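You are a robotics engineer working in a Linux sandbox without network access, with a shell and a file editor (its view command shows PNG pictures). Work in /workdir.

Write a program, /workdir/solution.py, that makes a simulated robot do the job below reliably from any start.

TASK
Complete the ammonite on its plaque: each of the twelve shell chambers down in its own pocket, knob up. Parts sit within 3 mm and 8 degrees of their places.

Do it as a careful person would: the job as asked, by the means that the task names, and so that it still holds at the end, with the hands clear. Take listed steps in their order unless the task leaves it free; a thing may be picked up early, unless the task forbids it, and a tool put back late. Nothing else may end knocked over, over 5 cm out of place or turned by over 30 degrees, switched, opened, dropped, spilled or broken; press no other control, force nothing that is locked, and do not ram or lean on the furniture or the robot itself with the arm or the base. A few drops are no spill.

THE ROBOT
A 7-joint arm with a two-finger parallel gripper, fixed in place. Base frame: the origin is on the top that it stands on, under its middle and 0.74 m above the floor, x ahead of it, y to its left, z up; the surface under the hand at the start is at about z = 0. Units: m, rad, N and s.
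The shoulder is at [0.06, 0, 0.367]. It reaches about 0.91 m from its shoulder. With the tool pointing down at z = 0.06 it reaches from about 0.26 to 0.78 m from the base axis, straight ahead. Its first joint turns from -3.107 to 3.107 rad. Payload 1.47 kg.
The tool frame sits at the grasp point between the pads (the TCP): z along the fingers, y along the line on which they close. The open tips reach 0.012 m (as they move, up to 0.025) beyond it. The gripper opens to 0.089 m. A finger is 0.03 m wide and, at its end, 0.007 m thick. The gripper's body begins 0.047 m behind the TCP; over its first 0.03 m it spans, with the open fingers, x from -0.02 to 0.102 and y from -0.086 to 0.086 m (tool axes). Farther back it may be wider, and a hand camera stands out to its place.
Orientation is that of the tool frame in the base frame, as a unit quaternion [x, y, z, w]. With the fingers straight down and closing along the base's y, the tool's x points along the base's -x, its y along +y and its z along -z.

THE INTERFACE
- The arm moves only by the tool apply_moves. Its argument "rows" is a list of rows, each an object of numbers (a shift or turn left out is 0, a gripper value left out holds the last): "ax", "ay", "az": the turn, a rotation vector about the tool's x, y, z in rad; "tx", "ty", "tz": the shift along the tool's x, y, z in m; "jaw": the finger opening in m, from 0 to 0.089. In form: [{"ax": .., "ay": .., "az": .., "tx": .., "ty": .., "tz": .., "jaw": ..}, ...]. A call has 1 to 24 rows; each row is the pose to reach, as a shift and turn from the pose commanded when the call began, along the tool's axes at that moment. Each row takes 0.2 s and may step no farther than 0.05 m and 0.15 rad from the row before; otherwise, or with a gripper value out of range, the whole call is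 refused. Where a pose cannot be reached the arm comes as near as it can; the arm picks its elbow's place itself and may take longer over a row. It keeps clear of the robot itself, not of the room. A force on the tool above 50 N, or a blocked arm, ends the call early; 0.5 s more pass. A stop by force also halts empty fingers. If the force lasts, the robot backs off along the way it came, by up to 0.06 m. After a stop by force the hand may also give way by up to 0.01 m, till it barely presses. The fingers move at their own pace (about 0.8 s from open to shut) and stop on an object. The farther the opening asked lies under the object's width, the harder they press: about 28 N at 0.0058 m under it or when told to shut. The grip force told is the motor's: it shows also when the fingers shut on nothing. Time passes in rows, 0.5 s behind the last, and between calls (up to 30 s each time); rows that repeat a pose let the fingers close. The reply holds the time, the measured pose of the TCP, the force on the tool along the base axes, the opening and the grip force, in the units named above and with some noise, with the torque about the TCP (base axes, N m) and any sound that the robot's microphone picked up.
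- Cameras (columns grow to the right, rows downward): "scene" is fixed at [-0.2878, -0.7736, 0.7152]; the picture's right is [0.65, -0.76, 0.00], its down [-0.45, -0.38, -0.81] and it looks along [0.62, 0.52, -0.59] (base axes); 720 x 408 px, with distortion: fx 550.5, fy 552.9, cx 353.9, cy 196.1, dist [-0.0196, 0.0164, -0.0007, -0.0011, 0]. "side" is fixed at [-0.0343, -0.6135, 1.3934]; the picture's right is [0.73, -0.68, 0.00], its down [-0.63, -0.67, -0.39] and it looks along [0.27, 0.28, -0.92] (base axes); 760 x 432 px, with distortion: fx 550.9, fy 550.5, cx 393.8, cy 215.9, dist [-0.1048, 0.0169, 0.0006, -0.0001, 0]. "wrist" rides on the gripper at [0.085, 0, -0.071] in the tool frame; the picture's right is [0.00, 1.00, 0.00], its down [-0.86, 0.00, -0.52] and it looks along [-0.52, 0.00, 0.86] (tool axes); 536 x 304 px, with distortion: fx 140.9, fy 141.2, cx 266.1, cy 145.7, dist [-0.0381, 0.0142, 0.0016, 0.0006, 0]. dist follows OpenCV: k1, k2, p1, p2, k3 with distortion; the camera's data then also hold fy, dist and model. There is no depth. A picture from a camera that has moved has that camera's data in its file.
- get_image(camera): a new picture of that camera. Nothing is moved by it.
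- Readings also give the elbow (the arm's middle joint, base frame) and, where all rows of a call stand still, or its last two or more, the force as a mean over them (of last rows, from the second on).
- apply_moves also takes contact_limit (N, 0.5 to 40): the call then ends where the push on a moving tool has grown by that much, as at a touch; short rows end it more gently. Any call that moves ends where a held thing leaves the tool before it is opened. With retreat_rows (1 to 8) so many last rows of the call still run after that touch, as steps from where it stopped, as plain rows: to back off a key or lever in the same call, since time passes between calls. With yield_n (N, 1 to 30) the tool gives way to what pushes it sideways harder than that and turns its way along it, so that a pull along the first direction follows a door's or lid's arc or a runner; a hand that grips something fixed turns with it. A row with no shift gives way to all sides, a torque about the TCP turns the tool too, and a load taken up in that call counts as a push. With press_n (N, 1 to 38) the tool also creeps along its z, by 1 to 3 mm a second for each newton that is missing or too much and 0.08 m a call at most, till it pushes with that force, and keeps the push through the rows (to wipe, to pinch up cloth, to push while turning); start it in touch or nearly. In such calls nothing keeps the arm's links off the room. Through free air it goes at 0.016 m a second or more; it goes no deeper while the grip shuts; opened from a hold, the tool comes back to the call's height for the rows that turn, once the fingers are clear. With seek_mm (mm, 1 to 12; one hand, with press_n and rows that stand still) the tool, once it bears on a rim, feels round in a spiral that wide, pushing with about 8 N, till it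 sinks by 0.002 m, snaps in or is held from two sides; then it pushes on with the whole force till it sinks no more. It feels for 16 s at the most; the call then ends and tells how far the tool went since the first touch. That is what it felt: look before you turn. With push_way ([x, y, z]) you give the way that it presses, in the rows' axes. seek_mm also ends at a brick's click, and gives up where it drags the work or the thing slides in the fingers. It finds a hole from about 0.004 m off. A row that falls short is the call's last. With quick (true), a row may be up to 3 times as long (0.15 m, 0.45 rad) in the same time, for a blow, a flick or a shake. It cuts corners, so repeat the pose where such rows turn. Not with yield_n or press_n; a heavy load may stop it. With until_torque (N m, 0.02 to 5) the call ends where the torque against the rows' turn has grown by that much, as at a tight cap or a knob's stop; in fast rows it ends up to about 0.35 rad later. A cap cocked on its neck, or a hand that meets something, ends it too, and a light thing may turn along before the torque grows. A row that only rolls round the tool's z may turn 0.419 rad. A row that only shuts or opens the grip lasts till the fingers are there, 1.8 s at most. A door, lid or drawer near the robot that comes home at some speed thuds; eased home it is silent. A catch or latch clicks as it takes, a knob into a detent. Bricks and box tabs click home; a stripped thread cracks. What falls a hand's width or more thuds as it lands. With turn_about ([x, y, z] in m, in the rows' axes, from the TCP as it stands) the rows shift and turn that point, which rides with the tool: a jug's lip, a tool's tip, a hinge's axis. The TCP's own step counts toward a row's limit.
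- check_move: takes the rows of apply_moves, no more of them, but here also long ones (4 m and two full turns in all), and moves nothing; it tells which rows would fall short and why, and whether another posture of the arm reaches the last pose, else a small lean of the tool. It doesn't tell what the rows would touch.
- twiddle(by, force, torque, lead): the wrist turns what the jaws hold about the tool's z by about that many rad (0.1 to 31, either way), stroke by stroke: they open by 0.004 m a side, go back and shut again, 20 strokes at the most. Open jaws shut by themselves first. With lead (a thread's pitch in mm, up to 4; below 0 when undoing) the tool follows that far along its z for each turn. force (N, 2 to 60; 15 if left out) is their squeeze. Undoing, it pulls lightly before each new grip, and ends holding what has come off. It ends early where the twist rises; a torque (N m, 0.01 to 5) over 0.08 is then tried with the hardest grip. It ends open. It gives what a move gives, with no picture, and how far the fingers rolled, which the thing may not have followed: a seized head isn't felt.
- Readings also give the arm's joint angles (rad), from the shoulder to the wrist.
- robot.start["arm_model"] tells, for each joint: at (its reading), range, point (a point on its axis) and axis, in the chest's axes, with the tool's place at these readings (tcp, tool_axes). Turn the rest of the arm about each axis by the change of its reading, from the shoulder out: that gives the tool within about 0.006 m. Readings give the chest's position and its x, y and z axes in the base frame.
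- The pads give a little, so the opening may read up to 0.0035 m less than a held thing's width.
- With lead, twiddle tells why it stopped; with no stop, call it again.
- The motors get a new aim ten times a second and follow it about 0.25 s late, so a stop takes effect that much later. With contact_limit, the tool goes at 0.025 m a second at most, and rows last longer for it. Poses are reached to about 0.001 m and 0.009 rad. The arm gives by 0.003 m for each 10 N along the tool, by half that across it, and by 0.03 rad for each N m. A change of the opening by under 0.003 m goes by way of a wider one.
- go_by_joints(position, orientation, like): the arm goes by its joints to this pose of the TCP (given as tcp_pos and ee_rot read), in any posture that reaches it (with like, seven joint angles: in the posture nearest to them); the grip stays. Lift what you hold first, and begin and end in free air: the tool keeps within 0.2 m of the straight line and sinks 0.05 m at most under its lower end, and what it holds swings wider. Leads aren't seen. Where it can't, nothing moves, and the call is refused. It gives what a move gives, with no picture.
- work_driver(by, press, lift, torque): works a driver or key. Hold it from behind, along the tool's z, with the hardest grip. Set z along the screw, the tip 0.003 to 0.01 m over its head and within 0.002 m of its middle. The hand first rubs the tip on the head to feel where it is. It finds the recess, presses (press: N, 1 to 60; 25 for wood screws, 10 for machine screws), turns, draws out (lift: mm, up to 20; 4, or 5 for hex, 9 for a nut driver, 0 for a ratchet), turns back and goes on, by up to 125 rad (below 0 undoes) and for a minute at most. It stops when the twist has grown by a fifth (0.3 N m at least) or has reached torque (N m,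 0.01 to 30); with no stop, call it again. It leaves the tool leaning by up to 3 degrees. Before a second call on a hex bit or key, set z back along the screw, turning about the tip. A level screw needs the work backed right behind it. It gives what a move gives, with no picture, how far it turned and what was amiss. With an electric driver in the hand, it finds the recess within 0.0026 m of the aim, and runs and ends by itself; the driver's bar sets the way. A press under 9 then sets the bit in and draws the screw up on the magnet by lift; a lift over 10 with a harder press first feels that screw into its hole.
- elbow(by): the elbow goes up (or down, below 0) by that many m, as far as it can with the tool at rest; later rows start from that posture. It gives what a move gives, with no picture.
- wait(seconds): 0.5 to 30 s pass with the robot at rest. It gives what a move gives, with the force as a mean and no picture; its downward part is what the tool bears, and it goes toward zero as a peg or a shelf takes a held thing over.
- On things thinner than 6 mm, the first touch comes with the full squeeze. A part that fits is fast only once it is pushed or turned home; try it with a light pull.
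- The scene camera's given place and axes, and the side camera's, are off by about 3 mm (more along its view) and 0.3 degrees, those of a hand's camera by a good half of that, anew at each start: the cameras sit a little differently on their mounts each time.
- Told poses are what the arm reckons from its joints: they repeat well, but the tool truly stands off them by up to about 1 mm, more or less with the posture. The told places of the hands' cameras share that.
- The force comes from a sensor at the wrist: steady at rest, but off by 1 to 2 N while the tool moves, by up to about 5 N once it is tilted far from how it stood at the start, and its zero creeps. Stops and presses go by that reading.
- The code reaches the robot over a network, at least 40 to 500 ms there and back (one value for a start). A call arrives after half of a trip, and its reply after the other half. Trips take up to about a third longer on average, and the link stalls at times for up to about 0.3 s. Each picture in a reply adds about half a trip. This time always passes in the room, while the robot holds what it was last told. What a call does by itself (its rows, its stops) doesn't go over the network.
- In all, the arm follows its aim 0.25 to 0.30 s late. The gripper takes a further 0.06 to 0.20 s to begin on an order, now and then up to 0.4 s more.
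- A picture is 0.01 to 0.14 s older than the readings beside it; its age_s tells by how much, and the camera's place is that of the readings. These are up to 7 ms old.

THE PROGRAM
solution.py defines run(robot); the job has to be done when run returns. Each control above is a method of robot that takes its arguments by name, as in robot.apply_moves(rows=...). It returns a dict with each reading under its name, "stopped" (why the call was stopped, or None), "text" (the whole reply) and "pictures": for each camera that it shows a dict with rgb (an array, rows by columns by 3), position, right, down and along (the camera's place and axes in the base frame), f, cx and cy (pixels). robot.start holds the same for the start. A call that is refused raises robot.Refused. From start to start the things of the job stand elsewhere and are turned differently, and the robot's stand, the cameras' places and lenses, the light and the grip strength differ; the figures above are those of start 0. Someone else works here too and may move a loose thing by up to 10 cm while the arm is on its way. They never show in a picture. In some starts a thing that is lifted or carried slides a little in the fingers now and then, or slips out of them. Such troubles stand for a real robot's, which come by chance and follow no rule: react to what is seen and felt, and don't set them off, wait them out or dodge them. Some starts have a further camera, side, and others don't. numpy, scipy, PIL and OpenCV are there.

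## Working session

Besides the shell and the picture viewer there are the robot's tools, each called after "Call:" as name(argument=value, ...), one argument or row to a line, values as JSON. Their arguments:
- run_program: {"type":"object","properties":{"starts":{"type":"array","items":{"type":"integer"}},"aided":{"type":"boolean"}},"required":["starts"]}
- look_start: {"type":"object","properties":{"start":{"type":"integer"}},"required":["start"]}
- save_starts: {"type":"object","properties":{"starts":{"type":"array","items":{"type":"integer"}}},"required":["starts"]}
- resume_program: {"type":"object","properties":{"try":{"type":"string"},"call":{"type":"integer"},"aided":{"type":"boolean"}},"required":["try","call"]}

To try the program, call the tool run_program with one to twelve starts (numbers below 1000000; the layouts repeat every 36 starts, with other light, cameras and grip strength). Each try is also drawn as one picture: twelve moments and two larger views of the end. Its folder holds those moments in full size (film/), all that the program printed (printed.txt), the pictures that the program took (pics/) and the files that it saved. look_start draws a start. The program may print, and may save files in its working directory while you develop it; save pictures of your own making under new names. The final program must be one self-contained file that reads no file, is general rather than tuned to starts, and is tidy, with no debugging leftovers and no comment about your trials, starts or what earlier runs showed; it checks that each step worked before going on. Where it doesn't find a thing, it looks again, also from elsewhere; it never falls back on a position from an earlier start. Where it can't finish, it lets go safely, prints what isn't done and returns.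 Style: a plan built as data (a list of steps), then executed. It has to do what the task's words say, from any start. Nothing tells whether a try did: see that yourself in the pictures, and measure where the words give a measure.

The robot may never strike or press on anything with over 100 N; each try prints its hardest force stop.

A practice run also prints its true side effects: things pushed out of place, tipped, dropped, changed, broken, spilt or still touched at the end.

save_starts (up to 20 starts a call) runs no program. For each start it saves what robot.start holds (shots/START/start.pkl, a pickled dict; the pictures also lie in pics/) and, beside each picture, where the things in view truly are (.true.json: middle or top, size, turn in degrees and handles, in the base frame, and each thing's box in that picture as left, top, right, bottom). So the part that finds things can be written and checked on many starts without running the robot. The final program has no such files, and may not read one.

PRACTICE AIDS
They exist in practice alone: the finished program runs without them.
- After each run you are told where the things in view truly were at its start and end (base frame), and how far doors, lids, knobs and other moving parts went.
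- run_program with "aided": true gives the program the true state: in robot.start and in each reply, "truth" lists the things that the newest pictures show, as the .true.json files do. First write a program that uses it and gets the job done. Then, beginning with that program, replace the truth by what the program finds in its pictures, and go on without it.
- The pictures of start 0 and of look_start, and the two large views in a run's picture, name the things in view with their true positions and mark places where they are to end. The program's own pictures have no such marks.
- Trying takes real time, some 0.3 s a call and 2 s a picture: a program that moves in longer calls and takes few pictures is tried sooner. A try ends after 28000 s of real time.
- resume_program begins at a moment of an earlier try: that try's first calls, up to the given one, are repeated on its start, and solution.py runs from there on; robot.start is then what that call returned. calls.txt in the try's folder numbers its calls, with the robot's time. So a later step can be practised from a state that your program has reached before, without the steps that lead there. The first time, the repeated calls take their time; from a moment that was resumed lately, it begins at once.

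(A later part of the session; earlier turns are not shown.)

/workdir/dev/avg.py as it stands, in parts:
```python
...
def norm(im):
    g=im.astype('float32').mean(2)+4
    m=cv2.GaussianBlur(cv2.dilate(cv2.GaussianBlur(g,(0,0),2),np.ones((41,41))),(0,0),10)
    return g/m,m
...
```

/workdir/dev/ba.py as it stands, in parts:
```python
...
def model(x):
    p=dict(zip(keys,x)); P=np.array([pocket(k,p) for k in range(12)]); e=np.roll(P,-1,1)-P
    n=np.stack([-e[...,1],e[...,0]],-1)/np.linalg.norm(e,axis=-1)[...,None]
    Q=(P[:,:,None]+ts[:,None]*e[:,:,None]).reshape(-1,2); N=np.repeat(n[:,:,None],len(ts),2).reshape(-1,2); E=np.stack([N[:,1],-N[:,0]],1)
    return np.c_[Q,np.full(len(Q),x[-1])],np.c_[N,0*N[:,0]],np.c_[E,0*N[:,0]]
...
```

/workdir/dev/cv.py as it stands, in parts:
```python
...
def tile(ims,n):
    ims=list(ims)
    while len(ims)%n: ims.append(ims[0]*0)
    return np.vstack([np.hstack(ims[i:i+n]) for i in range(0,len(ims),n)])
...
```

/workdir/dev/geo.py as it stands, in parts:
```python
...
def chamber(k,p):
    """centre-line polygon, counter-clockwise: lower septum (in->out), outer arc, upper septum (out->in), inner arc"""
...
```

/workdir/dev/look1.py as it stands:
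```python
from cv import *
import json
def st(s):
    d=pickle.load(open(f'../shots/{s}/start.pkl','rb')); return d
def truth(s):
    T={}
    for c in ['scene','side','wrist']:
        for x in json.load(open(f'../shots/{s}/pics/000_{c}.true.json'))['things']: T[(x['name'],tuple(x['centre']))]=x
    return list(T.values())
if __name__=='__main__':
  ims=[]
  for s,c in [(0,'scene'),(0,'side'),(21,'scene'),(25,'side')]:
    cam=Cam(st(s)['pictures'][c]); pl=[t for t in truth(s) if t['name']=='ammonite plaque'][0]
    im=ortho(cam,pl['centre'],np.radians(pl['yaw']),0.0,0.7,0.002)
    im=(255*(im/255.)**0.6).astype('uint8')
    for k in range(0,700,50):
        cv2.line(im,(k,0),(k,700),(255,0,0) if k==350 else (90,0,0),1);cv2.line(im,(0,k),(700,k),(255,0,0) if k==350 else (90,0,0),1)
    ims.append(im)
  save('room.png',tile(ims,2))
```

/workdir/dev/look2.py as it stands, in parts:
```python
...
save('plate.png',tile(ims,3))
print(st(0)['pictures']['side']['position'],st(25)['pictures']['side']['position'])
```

View /workdir/view/T.png

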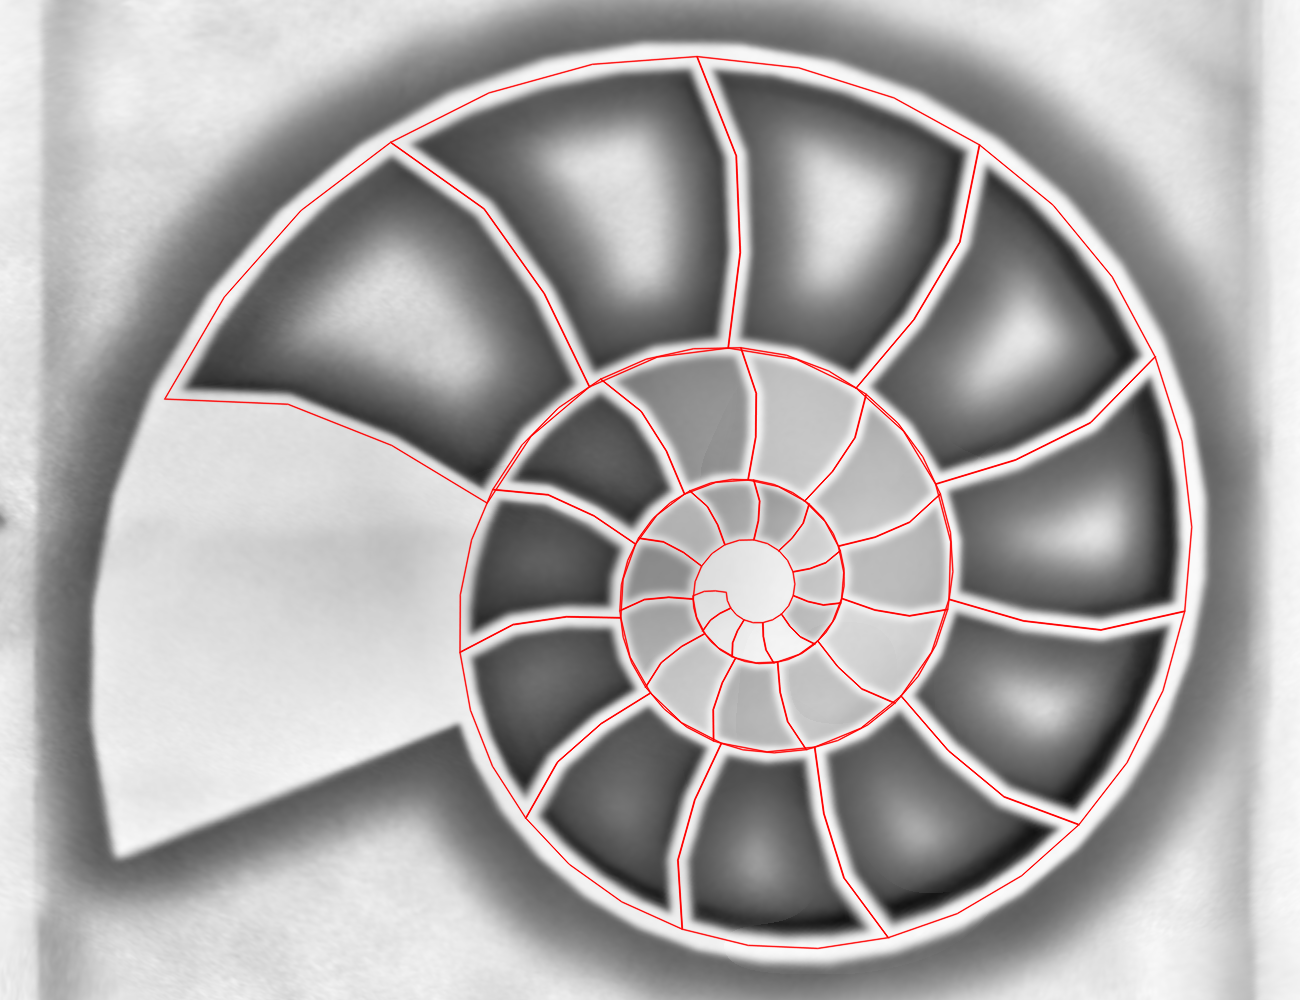

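```bash
mkdir -p /workdir/src; cd /workdir/src; cat > a_head.py <<'E'
"""Completes the ammonite: sets each of the twelve shell chambers into its pocket, knob up.

The plaque and the chambers are found by fitting models of their edges to pictures.
A chamber is carried by its knob, looked at again over its pocket, and felt into it.
Lengths are in metres and angles in radians; poses are 4 x 4 matrices in the base frame.
"""
import itertools
from dataclasses import dataclass

import cv2
import numpy as np
from scipy.spatial import ConvexHull
from scipy.spatial.transform import Rotation

UP = np.array([0.0, 0.0, 1.0])


# ---------------------------------------------------------------- poses

def pose_of(place=(0, 0, 0), turn=(0, 0, 0)):
    """A pose from a place and a rotation vector or matrix."""
    pose = np.eye(4)
    pose[:3, 3] = place
    pose[:3, :3] = turn if np.ndim(turn) == 2 else cv2.Rodrigues(np.array(turn, float))[0]
    return pose


def inverse(pose):
    return pose_of(-pose[:3, 3] @ pose[:3, :3], pose[:3, :3].T)


def carry(pose, points):
    """Points of the pose's own frame in the outer frame; a stack of poses gives a stack of points."""
    points = np.asarray(points, float)
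    if pose.ndim == 2:
        return points @ pose[:3, :3].T + pose[:3, 3]
    return points @ pose[:, :3, :3].transpose(0, 2, 1) + pose[:, None, :3, 3]


def nudged(pose, step):
    """The pose shifted by step[:3] and turned about its own origin by step[3:], in the outer axes."""
    return pose_of(pose[:3, 3] + step[:3], pose_of(turn=step[3:])[:3, :3] @ pose[:3, :3])


def raised(pose, height):
    return pose_of(pose[:3, 3] + height * UP, pose[:3, :3])


def difference(pose, other):
    """The step that takes other to pose."""
    turn = Rotation.from_matrix(pose[:3, :3] @ other[:3, :3].T).as_rotvec()
    return np.r_[pose[:3, 3] - other[:3, 3], turn]


def tilt_of(pose):
    return np.arccos(np.clip(pose[2, 2], -1, 1))


def yaw_of(pose):
    return np.arctan2(pose[1, 0] - pose[0, 1], pose[0, 0] + pose[1, 1])


def wrap(angle):
    return (angle + np.pi) % (2 * np.pi) - np.pi


def unit(vectors):
    return vectors / np.maximum(np.linalg.norm(vectors, axis=-1, keepdims=True), 1e-12)


def heading(angle):
    return np.stack([np.cos(angle), np.sin(angle), np.zeros(np.shape(angle))], -1)


def at_height(points, height):
    points = np.asarray(points, float)[..., :2]
    return np.concatenate([points, np.full(points.shape[:-1] + (1,), height)], -1)

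E
cat > b_shapes.py <<'E'

# ---------------------------------------------------------------- the shapes of the things
# The plaque's frame has its origin on the table under its middle, x along the board.

BOARD_TOP, SLATE_TOP, RIM_TOP = 0.009, 0.021, 0.031
BOARD = ((0.0, 0.01), (0.39, 0.17))          # middle and half size
SLATE = ((0.0, 0.0), (0.13, 0.125))
SPIRAL_MIDDLE = np.array([0.02078, -0.01787])
FIRST_SEPTUM, SEPTUM_PITCH, SEPTUM_BOW = 2.2006, np.radians(33), 0.076
FIRST_RADIUS, GROWTH = 0.052, 2.2
POCKET_INSET, CHAMBER_INSET = 0.0018, 0.00245
THICKNESS, KNOB_TOP, KNOB_RADIUS = 0.010, 0.029, 0.0055
COUNT = 12


def spiral(angle, share=1.0, beyond=0.0):
    """A point of the shell; share runs from the whorl within (0) to the whorl's own wall (1)."""
    radius = FIRST_RADIUS * GROWTH ** ((angle - FIRST_SEPTUM) / (2 * np.pi))
    radius = radius * (1 + share * (GROWTH - 1)) / GROWTH + beyond
    return SPIRAL_MIDDLE + np.asarray(radius)[..., None] * heading(angle)[..., :2]


def sides_of(polygon):
    """Directions and outward normals of the sides of a counter-clockwise polygon."""
    along = unit(np.roll(polygon, -1, 0) - polygon)
    return along, along[:, ::-1] * [1, -1]


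def cell(index, inset):
    """The outline of a cell of the shell, drawn in from the middle lines of its walls."""
    share = np.array([0, 1, 2, 3, 3, 3, 3, 2, 1, 0, 0]) / 3
    pitches = index + np.array([0, 0, 0, 0, 1 / 3, 2 / 3, 1, 1, 1, 1, 0.5])
    polygon = spiral(FIRST_SEPTUM + SEPTUM_PITCH * pitches - SEPTUM_BOW * np.sin(np.pi * share), share)
    after = sides_of(polygon)[1]
    before = np.roll(after, 1, 0)
    return polygon - inset * (after + before) / (1 + (after * before).sum(1))[:, None]


def along_outline(polygon, spacing):
    """Points on a polygon's sides, off its corners, with the outward normal at each."""
    points, normals = [], []
    for start, end, normal in zip(polygon, np.roll(polygon, -1, 0), sides_of(polygon)[1]):
        count = max(1, round(np.linalg.norm(end - start) / spacing))
        points += [start + (end - start) * (i + 0.5) / count for i in range(count)]
        normals += [normal] * count
    return np.array(points), np.array(normals)


def outline_distance(polygon, points):
    """How far points lie outside a polygon; negative inside it."""
    side = np.roll(polygon, -1, 0) - polygon
    offset = np.asarray(points)[..., None, :2] - polygon
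    share = np.clip((offset * side).sum(-1) / (side * side).sum(-1), 0, 1)
    distance = np.linalg.norm(offset - share[..., None] * side, axis=-1).min(-1)
    spans = (offset[..., 1] >= 0) != (offset[..., 1] >= side[:, 1])
    left = (side[:, 0] * offset[..., 1] - side[:, 1] * offset[..., 0]) * side[:, 1] > 0
    return np.where((spans & left).sum(-1) % 2, -distance, distance)


def box_distance(points, middle, half):
    """How far points lie outside a box or rectangle; negative inside it."""
    beyond = np.abs(np.asarray(points)[..., :len(middle)] - middle) - half
    return np.linalg.norm(np.maximum(beyond, 0), axis=-1) + np.minimum(beyond.max(-1), 0)


RIM = spiral(FIRST_SEPTUM + np.radians(np.arange(76, 437, 10)), beyond=0.0029)
POCKETS = [cell(index, POCKET_INSET) for index in range(COUNT)]
INLAYS = [cell(index, 0.00143 * 1.042 ** index) for index in range(-10, 0)]


def ground_height(plaque, points):
    """The height of the table, board or slate under points."""
    local = carry(inverse(plaque), points)
    return np.select([box_distance(local, *SLATE) < 0, box_distance(local, *BOARD) < 0], [SLATE_TOP, BOARD_TOP], 0.0)


class Shell:
    """The edges of the plaque's pale wall tops. Pockets in `filled` are left out."""

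    def __init__(self, filled=()):
        outlines = [(RIM, 1)] + [(inlay, -1) for inlay in INLAYS]
        outlines += [(POCKETS[index], -1) for index in range(COUNT) if index not in filled]
        samples = [(along_outline(polygon, 0.005), sign) for polygon, sign in outlines]
        self.points = at_height(np.concatenate([points for (points, _), _ in samples]), RIM_TOP)
        darker = at_height(np.concatenate([sign * normals for (_, normals), sign in samples]), 0)
        self.tangents = np.cross(UP, darker)

    def edges(self, eye):
        """Points and directions of the edges; seen from above, each is paler to its left."""
        return self.points, self.tangents


class Chamber:
    """A loose shell chamber. Its frame lies under its knob and has the plaque's axes once it is seated."""

    def __init__(self, index):
        self.index = index
        outline = cell(index, CHAMBER_INSET)
        following = np.roll(outline, -1, 0)
        areas = outline[:, 0] * following[:, 1] - outline[:, 1] * following[:, 0]
        middle = areas @ (outline + following) / (3 * areas.sum())
        self.area = areas.sum() / 2
        self.seat = pose_of([*middle, SLATE_TOP])
        self.outline = outline - middle
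        self.radius = np.linalg.norm(self.outline, axis=1).max()
        self.rim, normals = along_outline(self.outline, 0.002 + 0.05 * self.radius)
        self.normals = at_height(normals, 0)
        self.ring = heading(np.arange(14) * np.pi / 7)
        self.corners = np.r_[at_height(self.outline, 0), at_height(self.outline, THICKNESS),
                             at_height(KNOB_RADIUS * self.ring, KNOB_TOP)]
        self.skin = np.r_[self.corners, at_height(self.rim[::2], 0), at_height(self.rim[::2], THICKNESS),
                          at_height(KNOB_RADIUS * self.ring[::2], (THICKNESS + KNOB_TOP) / 2)]

    def behind_knob(self, points, eye, margin=0.0008):
        """Which points the knob hides from an eye."""
        ray = eye - points
        rise = np.where(np.abs(ray[:, 2]) < 1e-6, 1e-6, ray[:, 2])
        span = np.sort((np.array([[THICKNESS], [KNOB_TOP]]) - points[:, 2]) / rise, axis=0)
        nearest = -(points[:, :2] * ray[:, :2]).sum(1) / np.maximum((ray[:, :2] ** 2).sum(1), 1e-9)
        nearest = np.clip(nearest, np.maximum(span[0], 0), np.maximum(span[1], 0))
        offset = points[:, :2] + nearest[:, None] * ray[:, :2]
        return (span[1] > 1e-4) & (np.linalg.norm(offset, axis=1) < KNOB_RADIUS + margin)

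    def behind_body(self, points, eye):
        """Which points of the knob the body hides from an eye."""
        if eye[2] > THICKNESS:
            return np.zeros(len(points), bool)
        ray = eye - points
        shares = (np.array([[THICKNESS], [THICKNESS / 2], [0]]) - points[:, 2]) / np.minimum(ray[:, 2], -1e-6)
        return (outline_distance(self.outline, points + shares[..., None] * ray) < 0.0008).any(0)

    def edges(self, eye):
        """Points and directions of the edges that an eye sees, all in the chamber's frame."""
        top, bottom = at_height(self.rim, THICKNESS), at_height(self.rim, 0)
        facing = (unit(eye - top) * self.normals).sum(1)
        along = np.cross(UP, self.normals)
        seen_top = (facing > 0) | (eye[2] > THICKNESS)
        seen_bottom = (facing > 0.15) | (eye[2] < 0)
        body = [(top[seen_top], along[seen_top]), (bottom[seen_bottom], along[seen_bottom])]
        turned = ((eye[:2] - self.outline) * sides_of(self.outline)[1]).sum(1) > 0
        steep = abs(unit(eye)[2]) > 0.85
        if not steep:
            contour = self.outline[turned != np.roll(turned, 1)]
            body += [(at_height(contour, THICKNESS * share), np.tile(UP, (len(contour), 1))) for share in (0.3, 0.7)]
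        body = [np.concatenate(part) for part in zip(*body)]

        cap = at_height(KNOB_RADIUS * self.ring, KNOB_TOP)
        front = (unit(eye - cap) * self.ring).sum(1)
        around = np.cross(UP, self.ring)
        seen_cap = (front > 0) | (eye[2] > KNOB_TOP)
        seen_foot = (front > 0.15) & (eye[2] > THICKNESS)
        knob = [(cap[seen_cap], around[seen_cap]), (at_height(cap[seen_foot], THICKNESS), around[seen_foot])]
        if abs(unit(eye)[2]) < 0.95:
            flanks = KNOB_RADIUS * np.outer([1, -1], unit(np.cross(UP, eye)))
            knob += [(at_height(flanks, height), np.tile(UP, (2, 1))) for height in np.arange(0.013, KNOB_TOP, 0.0045)]
        knob = [np.concatenate(part) for part in zip(*knob)]
        seen = ~np.r_[self.behind_knob(body[0], eye), self.behind_body(knob[0], eye)]
        return np.r_[body[0], knob[0]][seen], np.r_[body[1], knob[1]][seen]


CHAMBERS = [Chamber(index) for index in range(COUNT)]

E
cat > c_view.py <<'E'

# ---------------------------------------------------------------- pictures

FINGER_HALF_WIDTH, FINGER_THICKNESS = 0.015, 0.007
CAMERA_IN_TOOL = pose_of([0.085, 0, -0.071], Rotation.from_euler("xyz", [-31.13, 0, 90], degrees=True).as_matrix())
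DARK = 0.004                                  # light below this level is mostly grain


def tip_reach(jaw):
    """How far the fingertips reach beyond the TCP at an opening."""
    return np.sqrt(0.055 ** 2 - (jaw / 2 - 0.009) ** 2) - 0.030


def camera_pose(picture):
    axes = np.array([picture["right"], picture["down"], picture["along"]], float).T
    return pose_of(picture["position"], Rotation.from_matrix(axes).as_matrix())


class View:
    """A picture with its camera. A hand camera's view also knows the tool's pose and opening."""

    def __init__(self, picture, tool=None, jaw=None, mount=CAMERA_IN_TOOL):
        self.focal = np.array([picture["f"], picture.get("fy", picture["f"])])
        self.centre = np.array([picture["cx"], picture["cy"]])
        self.bend = np.array(picture.get("dist", np.zeros(5)), float)
        self.light = cv2.GaussianBlur((np.asarray(picture["rgb"], np.float32) / 255) ** 2.2, (0, 0), 0.5)
        self.size = np.array(self.light.shape[1::-1])
        self.tool, self.jaw = tool, jaw
        self.pose = camera_pose(picture) if tool is None else tool @ mount

    @property
    def eye(self):
        return self.pose[:3, 3]

    def pixels(self, local):
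        """Where points of the camera's frame fall in the picture; far outside it for those out of view."""
        depth = np.maximum(local[..., 2], 1e-3)
        x, y = local[..., 0] / depth, local[..., 1] / depth
        square = np.minimum(x * x + y * y, 1.5 * ((self.size / 2 / self.focal) ** 2).sum())
        k1, k2, p1, p2, k3 = self.bend
        gain = 1 + square * (k1 + square * (k2 + square * k3))
        bent = np.stack([x * gain + 2 * p1 * x * y + p2 * (square + 2 * x * x),
                         y * gain + p1 * (square + 2 * y * y) + 2 * p2 * x * y], -1)
        return np.where(local[..., 2:] > 0.01, np.clip(bent * self.focal + self.centre, -9999, 9999), -9999)

    def project(self, points):
        return self.pixels((points - self.eye) @ self.pose[:3, :3])

    def sample(self, pixels, image=None, blend=cv2.INTER_LINEAR):
        """The values of an image of this view (the light, by default) at a grid of pixels."""
        image = self.light if image is None else image
        return cv2.remap(image, pixels.astype(np.float32), None, blend, borderMode=cv2.BORDER_REPLICATE)

    def hand_outlines(self):
        """The convex outlines in the picture of the fingers, their links and the gripper's body."""
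        tip, inner = tip_reach(self.jaw), self.jaw / 2
        boxes = [[(-0.025, 0.025), (-0.055, 0.055), (-0.047, -0.06)]]
        for side in (1, -1):
            boxes.append([(-0.015, 0.015), (side * inner, side * (inner + FINGER_THICKNESS)), (tip, tip - 0.014)])
            boxes.append([(-0.015, 0.015), (side * inner, side * (inner + 0.012)), (tip - 0.014, tip - 0.04)])
            boxes.append([(-0.015, 0.015), (side * inner, side * (inner + 0.045)), (tip - 0.04, -0.07)])
        return [cv2.convexHull(self.project(carry(self.tool, list(itertools.product(*box)))).astype(np.float32))
                for box in boxes]

    def free(self, margin=2):
        """A mask of the pixels that are off the picture's border and off the hand."""
        mask = np.zeros(self.light.shape[:2], np.uint8)
        mask[1:-1, 1:-1] = 1
        if self.tool is not None:
            for outline in self.hand_outlines():
                cv2.fillConvexPoly(mask, np.round(outline * 8).astype(np.int32), 0, shift=3)
        return cv2.erode(mask, cv2.getStructuringElement(cv2.MORPH_ELLIPSE, (2 * margin + 1,) * 2))

    def shows(self, pixels, mask):
        column, row = np.moveaxis(np.clip(np.round(pixels), 0, self.size - 1).astype(int), -1, 0)
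        return mask[row, column] > 0


def floor_grid(frame, half, cell_size, height):
    """Points of a level grid about a frame's origin; rows run along its y and columns along its x."""
    x, y = (np.arange(-round(h / cell_size), round(h / cell_size) + 1) * cell_size for h in half)
    return carry(frame, at_height(np.stack(np.meshgrid(x, y), -1), height))


# ---------------------------------------------------------------- fitting models to edges

COLOUR_AXES = np.array([[1, 1, 1], [1.5, 0, -1.5], [-1.2, 2.4, -1.2]], np.float32).T / 3 ** 0.5


@dataclass
class Edges:
    """What a view shows along a model's edges, one entry for each point in sight."""
    points: np.ndarray      # base frame
    slopes: np.ndarray      # pixels across the edge for each metre that the point moves
    misses: np.ndarray      # pixels from the model's edge to the one in the picture
    weights: np.ndarray     # 0 where no edge shows, up to 1 for a plain one

    def rows(self, origin):
        """How the misses depend on a step of the model about an origin."""
        return np.c_[self.slopes, np.cross(self.points - origin, self.slopes)]

    def agreement(self, tolerance=1.0):
        return self.weights * np.exp(-0.5 * (self.misses / tolerance) ** 2)


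def find_edges(view, mask, model, pose, reach):
    """Looks across each edge of a model, up to reach pixels to either side, for a step in colour."""
    points, tangents = model.edges(carry(inverse(pose), view.eye))
    points, tangents = carry(pose, points), tangents @ pose[:3, :3].T
    seen = view.shows(view.project(points), mask)
    points, tangents = points[seen], tangents[seen]
    if not len(points):
        return Edges(points, points, np.zeros(0), np.zeros(0))
    pixels = view.project(points)
    motion = (view.project(points[:, None] + 1e-5 * np.eye(3)) - pixels[:, None]) / 1e-5
    along = unit(np.einsum("nk,nkp->np", tangents, motion))
    across = along[:, ::-1] * [-1, 1]
    offsets = np.arange(-round(2 * reach) - 7, round(2 * reach) + 8) / 2
    line = pixels[:, None] + offsets[:, None] * across[:, None]
    profile = sum(view.sample(line + shift * along[:, None], blend=cv2.INTER_CUBIC) for shift in (-1, 0, 1)) / 3
    profile = np.maximum(profile, 0) + DARK

    # A soft shadow is a broad slope, so only what is steeper than its surroundings counts.
    level = np.log(profile)
    step = level[:, 7:-5] - level[:, 5:-7]
    sharp = (step - (level[:, 12:] - level[:, :-12]) / 6) @ COLOUR_AXES
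    if isinstance(model, Shell):
        strength = np.maximum(-sharp[..., 0], 0)
    else:
        strength = np.minimum(np.linalg.norm(sharp, axis=-1), np.linalg.norm(step @ COLOUR_AXES, axis=-1))
    offsets = offsets[6:-6]
    peaks = (strength[:, 1:-1] >= strength[:, :-2]) & (strength[:, 1:-1] >= strength[:, 2:])
    peaks &= view.shows(line[:, 7:-7], mask)
    appeal = peaks * np.minimum(strength[:, 1:-1], 0.5) * np.exp(-0.5 * (offsets[1:-1] / (0.7 * reach)) ** 2)
    best = appeal.argmax(1) + 1
    index = np.arange(len(points))

    # Blur acts on the light itself, so the edge lies where the light, not its logarithm, is steepest.
    window = profile[index[:, None], best[:, None] + 6 + np.arange(-4, 5)]
    rise = (window[:, 2:] - window[:, :-2]) / window.mean(1, keepdims=True)
    rise = (rise * unit(rise[:, 2:5].sum(1))[:, None]).sum(-1)
    summit = rise[:, 1:-1].argmax(1) + 1
    before, middle, after = (rise[index, summit + shift] for shift in (-1, 0, 1))
    fraction = np.clip(0.5 * (after - before) / np.maximum(2 * middle - before - after, 1e-6), -0.5, 0.5)
    misses = offsets[best] + (summit - 3 + fraction) / 2
    grain = 0.03 + 0.004 / np.sqrt(window.mean((1, 2)))
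    weights = (appeal.max(1) > 0) * np.clip(strength[index, best] / grain / 3 - 0.25, 0, 1)
    return Edges(points, np.einsum("nkp,np->nk", motion, across), misses, weights)


def normal_equations(rows, edges, reach):
    weights = edges.weights / (1 + (edges.misses / (0.3 * reach)) ** 2) ** 2 / (0.2 * reach) ** 2
    return (rows.T * weights) @ rows, rows.T @ (weights * edges.misses)


@dataclass
class Fit:
    pose: np.ndarray
    scores: np.ndarray      # for each view, the share of the model's edges in sight that it bears out
    counts: np.ndarray      # for each view, the number of edge points in sight
    spread: np.ndarray      # covariance of the pose, as a step

    @property
    def score(self):
        return (self.scores * self.counts).sum() / max(self.counts.sum(), 1)


def fit_pose(model, pose, views, doubt, reaches, masks=None, expected=None):
    """Draws a model onto the edges in some views, from a pose that is trusted within doubt (six figures)."""
    masks = masks or [view.free() for view in views]
    expected = pose if expected is None else expected
    trust = np.diag(1 / np.square(doubt)) if np.ndim(doubt) == 1 else np.linalg.inv(doubt)
    for reach in reaches:
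        stiffness, pull = trust.copy(), trust @ difference(expected, pose)
        found = [find_edges(view, mask, model, pose, reach) for view, mask in zip(views, masks)]
        for edges in found:
            matrix, vector = normal_equations(edges.rows(pose[:3, 3]), edges, reach)
            stiffness, pull = stiffness + matrix, pull + vector
        pose = nudged(pose, np.linalg.solve(stiffness, pull))
    counts = np.array([len(edges.points) for edges in found])
    scores = np.array([edges.agreement().sum() for edges in found]) / np.maximum(counts, 1)
    return Fit(pose, scores, counts, np.linalg.inv(stiffness))

E
cat > d_plaque.py <<'E'

# ---------------------------------------------------------------- finding the plaque

def relief(level):
    """Keeps the detail of a level image of about a wall's width."""
    return cv2.GaussianBlur(level, (0, 0), 0.8) - cv2.GaussianBlur(level, (0, 0), 5)


def spot_plaque(view, cell_size=0.003):
    """The best match of the shell's pattern anywhere on the table in a view: (likeness, pose)."""
    grid = floor_grid(pose_of([0.2, 0, 0]), (0.66, 0.8), cell_size, RIM_TOP)
    pixels = view.project(grid)
    level = np.log(view.sample(pixels, view.light[..., 0] + view.light[..., 1]) + 4 * DARK)
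    seen = cv2.erode(view.shows(pixels, view.free()).astype(np.float32), np.ones((5, 5)))
    grain = np.random.default_rng(0).normal(0, 0.1, level.shape).astype(np.float32)
    detail = np.clip(relief(level), -0.5, 0.5) * seen + grain
    half = round(0.12 / cell_size)
    best = (-1, None)
    for yaw in np.radians(np.arange(0, 360, 4)):
        turn = pose_of(turn=yaw * UP)[:2, :2]
        pattern = np.zeros((4 * (2 * half + 1),) * 2, np.float32)
        for outlines, shade in (([RIM], 1.0), (POCKETS, 0.0), (INLAYS, 0.4)):
            corners = [np.round((outline @ turn.T / cell_size + half) * 4 + 1.5).astype(np.int32) for outline in outlines]
            cv2.fillPoly(pattern, corners, shade)
        pattern = relief(cv2.resize(pattern, None, fx=0.25, fy=0.25, interpolation=cv2.INTER_AREA))
        _, likeness, _, (column, row) = cv2.minMaxLoc(cv2.matchTemplate(detail, pattern, cv2.TM_CCOEFF_NORMED))
        if likeness > best[0]:
            best = (likeness, pose_of(at_height(grid[row + half, column + half], 0), yaw * UP))
    return best


def calibrate(plaque, views, filled=()):
    """Fits the plaque and the hand camera's mount to views from several sides: (plaque, mount, score)."""
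    shell, mount = Shell(filled), CAMERA_IN_TOOL
    trust = np.diag(1 / np.square([0.02, 0.02, 1e-5, 1e-5, 1e-5, 0.1] + [0.002] * 3 + [0.001] * 3))
    for reach in (8, 6, 4, 3, 2, 1.5, 1.5):
        stiffness, pull = trust.copy(), trust @ np.r_[np.zeros(6), difference(CAMERA_IN_TOOL, mount)]
        agreement = []
        for view in views:
            view.pose = view.tool @ mount
            edges = find_edges(view, view.free(), shell, plaque, reach)
            rows = np.c_[edges.rows(plaque[:3, 3]), -edges.rows(view.eye) @ np.kron(np.eye(2), view.tool[:3, :3])]
            matrix, vector = normal_equations(rows, edges, reach)
            stiffness, pull = stiffness + matrix / 10, pull + vector / 10
            agreement.append(edges.agreement())
        step = np.linalg.solve(stiffness, pull)
        plaque, mount = nudged(plaque, step[:6]), nudged(mount, step[6:])
    for view in views:
        view.pose = view.tool @ mount
    return plaque, mount, np.concatenate(agreement + [[0]]).mean()

E
cd /workdir; cat > dev/mk.sh <<'E'
#!/bin/bash
# builds dev/core.py from src; with an argument, appends that file and writes solution.py
cd /workdir; cat src/*.py > dev/core.py
if [ -n "$1" ]; then if [ "$1" = final ]; then cp dev/core.py solution.py; else cat dev/core.py "$@" > solution.py; fi; fi
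E
chmod +x dev/mk.sh; dev/mk.sh; cd dev; cat > t_pl.py <<'E'
from core import *
from look1 import st,truth
import time
np.set_printoptions(linewidth=200,suppress=True,precision=2)
for s in range(36):
    d=st(s); pl=[t for t in truth(s) if t['name']=='ammonite plaque'][0]; T=pose_of([*pl['centre'][:2],0],np.radians(pl['yaw'])*UP); o=''; t0=time.time()
    for c in ['scene','side','wrist']:
        v=View(d['pictures'][c]) if c!='wrist' else View(d['pictures'][c],pose_of(d['tcp_pos'],Rotation.from_quat(d['ee_rot']).as_matrix()),d['gripper_width'])
        sc,p=spot_plaque(v); e=difference(p,T); o+=f' {c} {sc:.2f} {np.hypot(*e[:2])*1000:5.0f} {np.degrees(e[5]):5.0f} |'
    print(s,o,'%.1f'%(time.time()-t0))
E
python3 t_pl.py
```

```text
0  scene 0.77     2     2 | side 0.81     1     2 | wrist 0.50     2    -2 | 1.9
1  scene 0.77     3    -2 | side 0.78     1     2 | wrist 0.77     4     2 | 1.9
2  scene 0.78     7     2 | side 0.78     2     2 | wrist 0.62     2    -2 | 1.9
3  scene 0.77     4     2 | side 0.78     5     2 | wrist 0.74     4    -2 | 1.9
4  scene 0.77     3     2 | side 0.48     4     2 | wrist 0.48     4    -2 | 1.4Traceback (most recent call last):
  File "/workdir/dev/t_pl.py", line 6, in <module>
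    d=st(s); pl=[t for t in truth(s) if t['name']=='ammonite plaque'][0]; T=pose_of([*pl['centre'][:2],0],np.radians(pl['yaw'])*UP); o=''; t0=time.time()
                ~~~~~~~~~~~~~~~~~~~~~~~~~~~~~~~~~~~~~~~~~~~~~~~~~~~~~^^^
IndexError: list index out of range
```

```bash
cd /workdir; ls; ls dev src runs; cat src/a_head.py src/b_shapes.py
```

```text
dev
pics
runs
shots
solution.py
src
start0
view
dev:
T.npy
T2.npy
avg.py
ba.py
ba2.py
bap.py
core.py
cv.py
fit2.py
fitT.py
geo.py
lib0.py
lib1.py
list.py
look1.py
look2.py
look3.py
look4.py
m2.py
mk.sh
mount.py
p0.pkl
p1_1.0.pkl
p1_2.2.pkl
t_pl.py

runs:
003_start0
004_start0
005_start20
005_start28
005_start3
005_start5

src:
a_head.py
b_shapes.py
c_view.py
d_plaque.py
"""Completes the ammonite: sets each of the twelve shell chambers into its pocket, knob up.

The plaque and the chambers are found by fitting models of their edges to pictures.
A chamber is carried by its knob, looked at again over its pocket, and felt into it.
Lengths are in metres and angles in radians; poses are 4 x 4 matrices in the base frame.
"""
import itertools
from dataclasses import dataclass

import cv2
import numpy as np
from scipy.spatial import ConvexHull
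from scipy.spatial.transform import Rotation

UP = np.array([0.0, 0.0, 1.0])


# ---------------------------------------------------------------- poses

def pose_of(place=(0, 0, 0), turn=(0, 0, 0)):
    """A pose from a place and a rotation vector or matrix."""
    pose = np.eye(4)
    pose[:3, 3] = place
    pose[:3, :3] = turn if np.ndim(turn) == 2 else cv2.Rodrigues(np.array(turn, float))[0]
    return pose


def inverse(pose):
    return pose_of(-pose[:3, 3] @ pose[:3, :3], pose[:3, :3].T)


def carry(pose, points):
    """Points of the pose's own frame in the outer frame; a stack of poses gives a stack of points."""
    points = np.asarray(points, float)
    if pose.ndim == 2:
        return points @ pose[:3, :3].T + pose[:3, 3]
    return points @ pose[:, :3, :3].transpose(0, 2, 1) + pose[:, None, :3, 3]


def nudged(pose, step):
    """The pose shifted by step[:3] and turned about its own origin by step[3:], in the outer axes."""
    return pose_of(pose[:3, 3] + step[:3], pose_of(turn=step[3:])[:3, :3] @ pose[:3, :3])


def raised(pose, height):
    return pose_of(pose[:3, 3] + height * UP, pose[:3, :3])


def difference(pose, other):
    """The step that takes other to pose."""
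    turn = Rotation.from_matrix(pose[:3, :3] @ other[:3, :3].T).as_rotvec()
    return np.r_[pose[:3, 3] - other[:3, 3], turn]


def tilt_of(pose):
    return np.arccos(np.clip(pose[2, 2], -1, 1))


def yaw_of(pose):
    return np.arctan2(pose[1, 0] - pose[0, 1], pose[0, 0] + pose[1, 1])


def wrap(angle):
    return (angle + np.pi) % (2 * np.pi) - np.pi


def unit(vectors):
    return vectors / np.maximum(np.linalg.norm(vectors, axis=-1, keepdims=True), 1e-12)


def heading(angle):
    return np.stack([np.cos(angle), np.sin(angle), np.zeros(np.shape(angle))], -1)


def at_height(points, height):
    points = np.asarray(points, float)[..., :2]
    return np.concatenate([points, np.full(points.shape[:-1] + (1,), height)], -1)


# ---------------------------------------------------------------- the shapes of the things
# The plaque's frame has its origin on the table under its middle, x along the board.

BOARD_TOP, SLATE_TOP, RIM_TOP = 0.009, 0.021, 0.031
BOARD = ((0.0, 0.01), (0.39, 0.17))          # middle and half size
SLATE = ((0.0, 0.0), (0.13, 0.125))
SPIRAL_MIDDLE = np.array([0.02078, -0.01787])
FIRST_SEPTUM, SEPTUM_PITCH, SEPTUM_BOW = 2.2006, np.radians(33), 0.076
FIRST_RADIUS, GROWTH = 0.052, 2.2
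POCKET_INSET, CHAMBER_INSET = 0.0018, 0.00245
THICKNESS, KNOB_TOP, KNOB_RADIUS = 0.010, 0.029, 0.0055
COUNT = 12


def spiral(angle, share=1.0, beyond=0.0):
    """A point of the shell; share runs from the whorl within (0) to the whorl's own wall (1)."""
    radius = FIRST_RADIUS * GROWTH ** ((angle - FIRST_SEPTUM) / (2 * np.pi))
    radius = radius * (1 + share * (GROWTH - 1)) / GROWTH + beyond
    return SPIRAL_MIDDLE + np.asarray(radius)[..., None] * heading(angle)[..., :2]


def sides_of(polygon):
    """Directions and outward normals of the sides of a counter-clockwise polygon."""
    along = unit(np.roll(polygon, -1, 0) - polygon)
    return along, along[:, ::-1] * [1, -1]


def cell(index, inset):
    """The outline of a cell of the shell, drawn in from the middle lines of its walls."""
    share = np.array([0, 1, 2, 3, 3, 3, 3, 2, 1, 0, 0]) / 3
    pitches = index + np.array([0, 0, 0, 0, 1 / 3, 2 / 3, 1, 1, 1, 1, 0.5])
    polygon = spiral(FIRST_SEPTUM + SEPTUM_PITCH * pitches - SEPTUM_BOW * np.sin(np.pi * share), share)
    after = sides_of(polygon)[1]
    before = np.roll(after, 1, 0)
    return polygon - inset * (after + before) / (1 + (after * before).sum(1))[:, None]


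def along_outline(polygon, spacing):
    """Points on a polygon's sides, off its corners, with the outward normal at each."""
    points, normals = [], []
    for start, end, normal in zip(polygon, np.roll(polygon, -1, 0), sides_of(polygon)[1]):
        count = max(1, round(np.linalg.norm(end - start) / spacing))
        points += [start + (end - start) * (i + 0.5) / count for i in range(count)]
        normals += [normal] * count
    return np.array(points), np.array(normals)


def outline_distance(polygon, points):
    """How far points lie outside a polygon; negative inside it."""
    side = np.roll(polygon, -1, 0) - polygon
    offset = np.asarray(points)[..., None, :2] - polygon
    share = np.clip((offset * side).sum(-1) / (side * side).sum(-1), 0, 1)
    distance = np.linalg.norm(offset - share[..., None] * side, axis=-1).min(-1)
    spans = (offset[..., 1] >= 0) != (offset[..., 1] >= side[:, 1])
    left = (side[:, 0] * offset[..., 1] - side[:, 1] * offset[..., 0]) * side[:, 1] > 0
    return np.where((spans & left).sum(-1) % 2, -distance, distance)


def box_distance(points, middle, half):
    """How far points lie outside a box or rectangle; negative inside it."""
    beyond = np.abs(np.asarray(points)[..., :len(middle)] - middle) - half
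    return np.linalg.norm(np.maximum(beyond, 0), axis=-1) + np.minimum(beyond.max(-1), 0)


RIM = spiral(FIRST_SEPTUM + np.radians(np.arange(76, 437, 10)), beyond=0.0029)
POCKETS = [cell(index, POCKET_INSET) for index in range(COUNT)]
INLAYS = [cell(index, 0.00143 * 1.042 ** index) for index in range(-10, 0)]


def ground_height(plaque, points):
    """The height of the table, board or slate under points."""
    local = carry(inverse(plaque), points)
    return np.select([box_distance(local, *SLATE) < 0, box_distance(local, *BOARD) < 0], [SLATE_TOP, BOARD_TOP], 0.0)


class Shell:
    """The edges of the plaque's pale wall tops. Pockets in `filled` are left out."""

    def __init__(self, filled=()):
        outlines = [(RIM, 1)] + [(inlay, -1) for inlay in INLAYS]
        outlines += [(POCKETS[index], -1) for index in range(COUNT) if index not in filled]
        samples = [(along_outline(polygon, 0.005), sign) for polygon, sign in outlines]
        self.points = at_height(np.concatenate([points for (points, _), _ in samples]), RIM_TOP)
        darker = at_height(np.concatenate([sign * normals for (_, normals), sign in samples]), 0)
        self.tangents = np.cross(UP, darker)

    def edges(self, eye):
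        """Points and directions of the edges; seen from above, each is paler to its left."""
        return self.points, self.tangents


class Chamber:
    """A loose shell chamber. Its frame lies under its knob and has the plaque's axes once it is seated."""

    def __init__(self, index):
        self.index = index
        outline = cell(index, CHAMBER_INSET)
        following = np.roll(outline, -1, 0)
        areas = outline[:, 0] * following[:, 1] - outline[:, 1] * following[:, 0]
        middle = areas @ (outline + following) / (3 * areas.sum())
        self.area = areas.sum() / 2
        self.seat = pose_of([*middle, SLATE_TOP])
        self.outline = outline - middle
        self.radius = np.linalg.norm(self.outline, axis=1).max()
        self.rim, normals = along_outline(self.outline, 0.002 + 0.05 * self.radius)
        self.normals = at_height(normals, 0)
        self.ring = heading(np.arange(14) * np.pi / 7)
        self.corners = np.r_[at_height(self.outline, 0), at_height(self.outline, THICKNESS),
                             at_height(KNOB_RADIUS * self.ring, KNOB_TOP)]
        self.skin = np.r_[self.corners, at_height(self.rim[::2], 0), at_height(self.rim[::2], THICKNESS),
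                          at_height(KNOB_RADIUS * self.ring[::2], (THICKNESS + KNOB_TOP) / 2)]

    def behind_knob(self, points, eye, margin=0.0008):
        """Which points the knob hides from an eye."""
        ray = eye - points
        rise = np.where(np.abs(ray[:, 2]) < 1e-6, 1e-6, ray[:, 2])
        span = np.sort((np.array([[THICKNESS], [KNOB_TOP]]) - points[:, 2]) / rise, axis=0)
        nearest = -(points[:, :2] * ray[:, :2]).sum(1) / np.maximum((ray[:, :2] ** 2).sum(1), 1e-9)
        nearest = np.clip(nearest, np.maximum(span[0], 0), np.maximum(span[1], 0))
        offset = points[:, :2] + nearest[:, None] * ray[:, :2]
        return (span[1] > 1e-4) & (np.linalg.norm(offset, axis=1) < KNOB_RADIUS + margin)

    def behind_body(self, points, eye):
        """Which points of the knob the body hides from an eye."""
        if eye[2] > THICKNESS:
            return np.zeros(len(points), bool)
        ray = eye - points
        shares = (np.array([[THICKNESS], [THICKNESS / 2], [0]]) - points[:, 2]) / np.minimum(ray[:, 2], -1e-6)
        return (outline_distance(self.outline, points + shares[..., None] * ray) < 0.0008).any(0)

    def edges(self, eye):
        """Points and directions of the edges that an eye sees, all in the chamber's frame."""
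        top, bottom = at_height(self.rim, THICKNESS), at_height(self.rim, 0)
        facing = (unit(eye - top) * self.normals).sum(1)
        along = np.cross(UP, self.normals)
        seen_top = (facing > 0) | (eye[2] > THICKNESS)
        seen_bottom = (facing > 0.15) | (eye[2] < 0)
        body = [(top[seen_top], along[seen_top]), (bottom[seen_bottom], along[seen_bottom])]
        turned = ((eye[:2] - self.outline) * sides_of(self.outline)[1]).sum(1) > 0
        steep = abs(unit(eye)[2]) > 0.85
        if not steep:
            contour = self.outline[turned != np.roll(turned, 1)]
            body += [(at_height(contour, THICKNESS * share), np.tile(UP, (len(contour), 1))) for share in (0.3, 0.7)]
        body = [np.concatenate(part) for part in zip(*body)]

        cap = at_height(KNOB_RADIUS * self.ring, KNOB_TOP)
        front = (unit(eye - cap) * self.ring).sum(1)
        around = np.cross(UP, self.ring)
        seen_cap = (front > 0) | (eye[2] > KNOB_TOP)
        seen_foot = (front > 0.15) & (eye[2] > THICKNESS)
        knob = [(cap[seen_cap], around[seen_cap]), (at_height(cap[seen_foot], THICKNESS), around[seen_foot])]
        if abs(unit(eye)[2]) < 0.95:
            flanks = KNOB_RADIUS * np.outer([1, -1], unit(np.cross(UP, eye)))
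            knob += [(at_height(flanks, height), np.tile(UP, (2, 1))) for height in np.arange(0.013, KNOB_TOP, 0.0045)]
        knob = [np.concatenate(part) for part in zip(*knob)]
        seen = ~np.r_[self.behind_knob(body[0], eye), self.behind_body(knob[0], eye)]
        return np.r_[body[0], knob[0]][seen], np.r_[body[1], knob[1]][seen]


CHAMBERS = [Chamber(index) for index in range(COUNT)]
```

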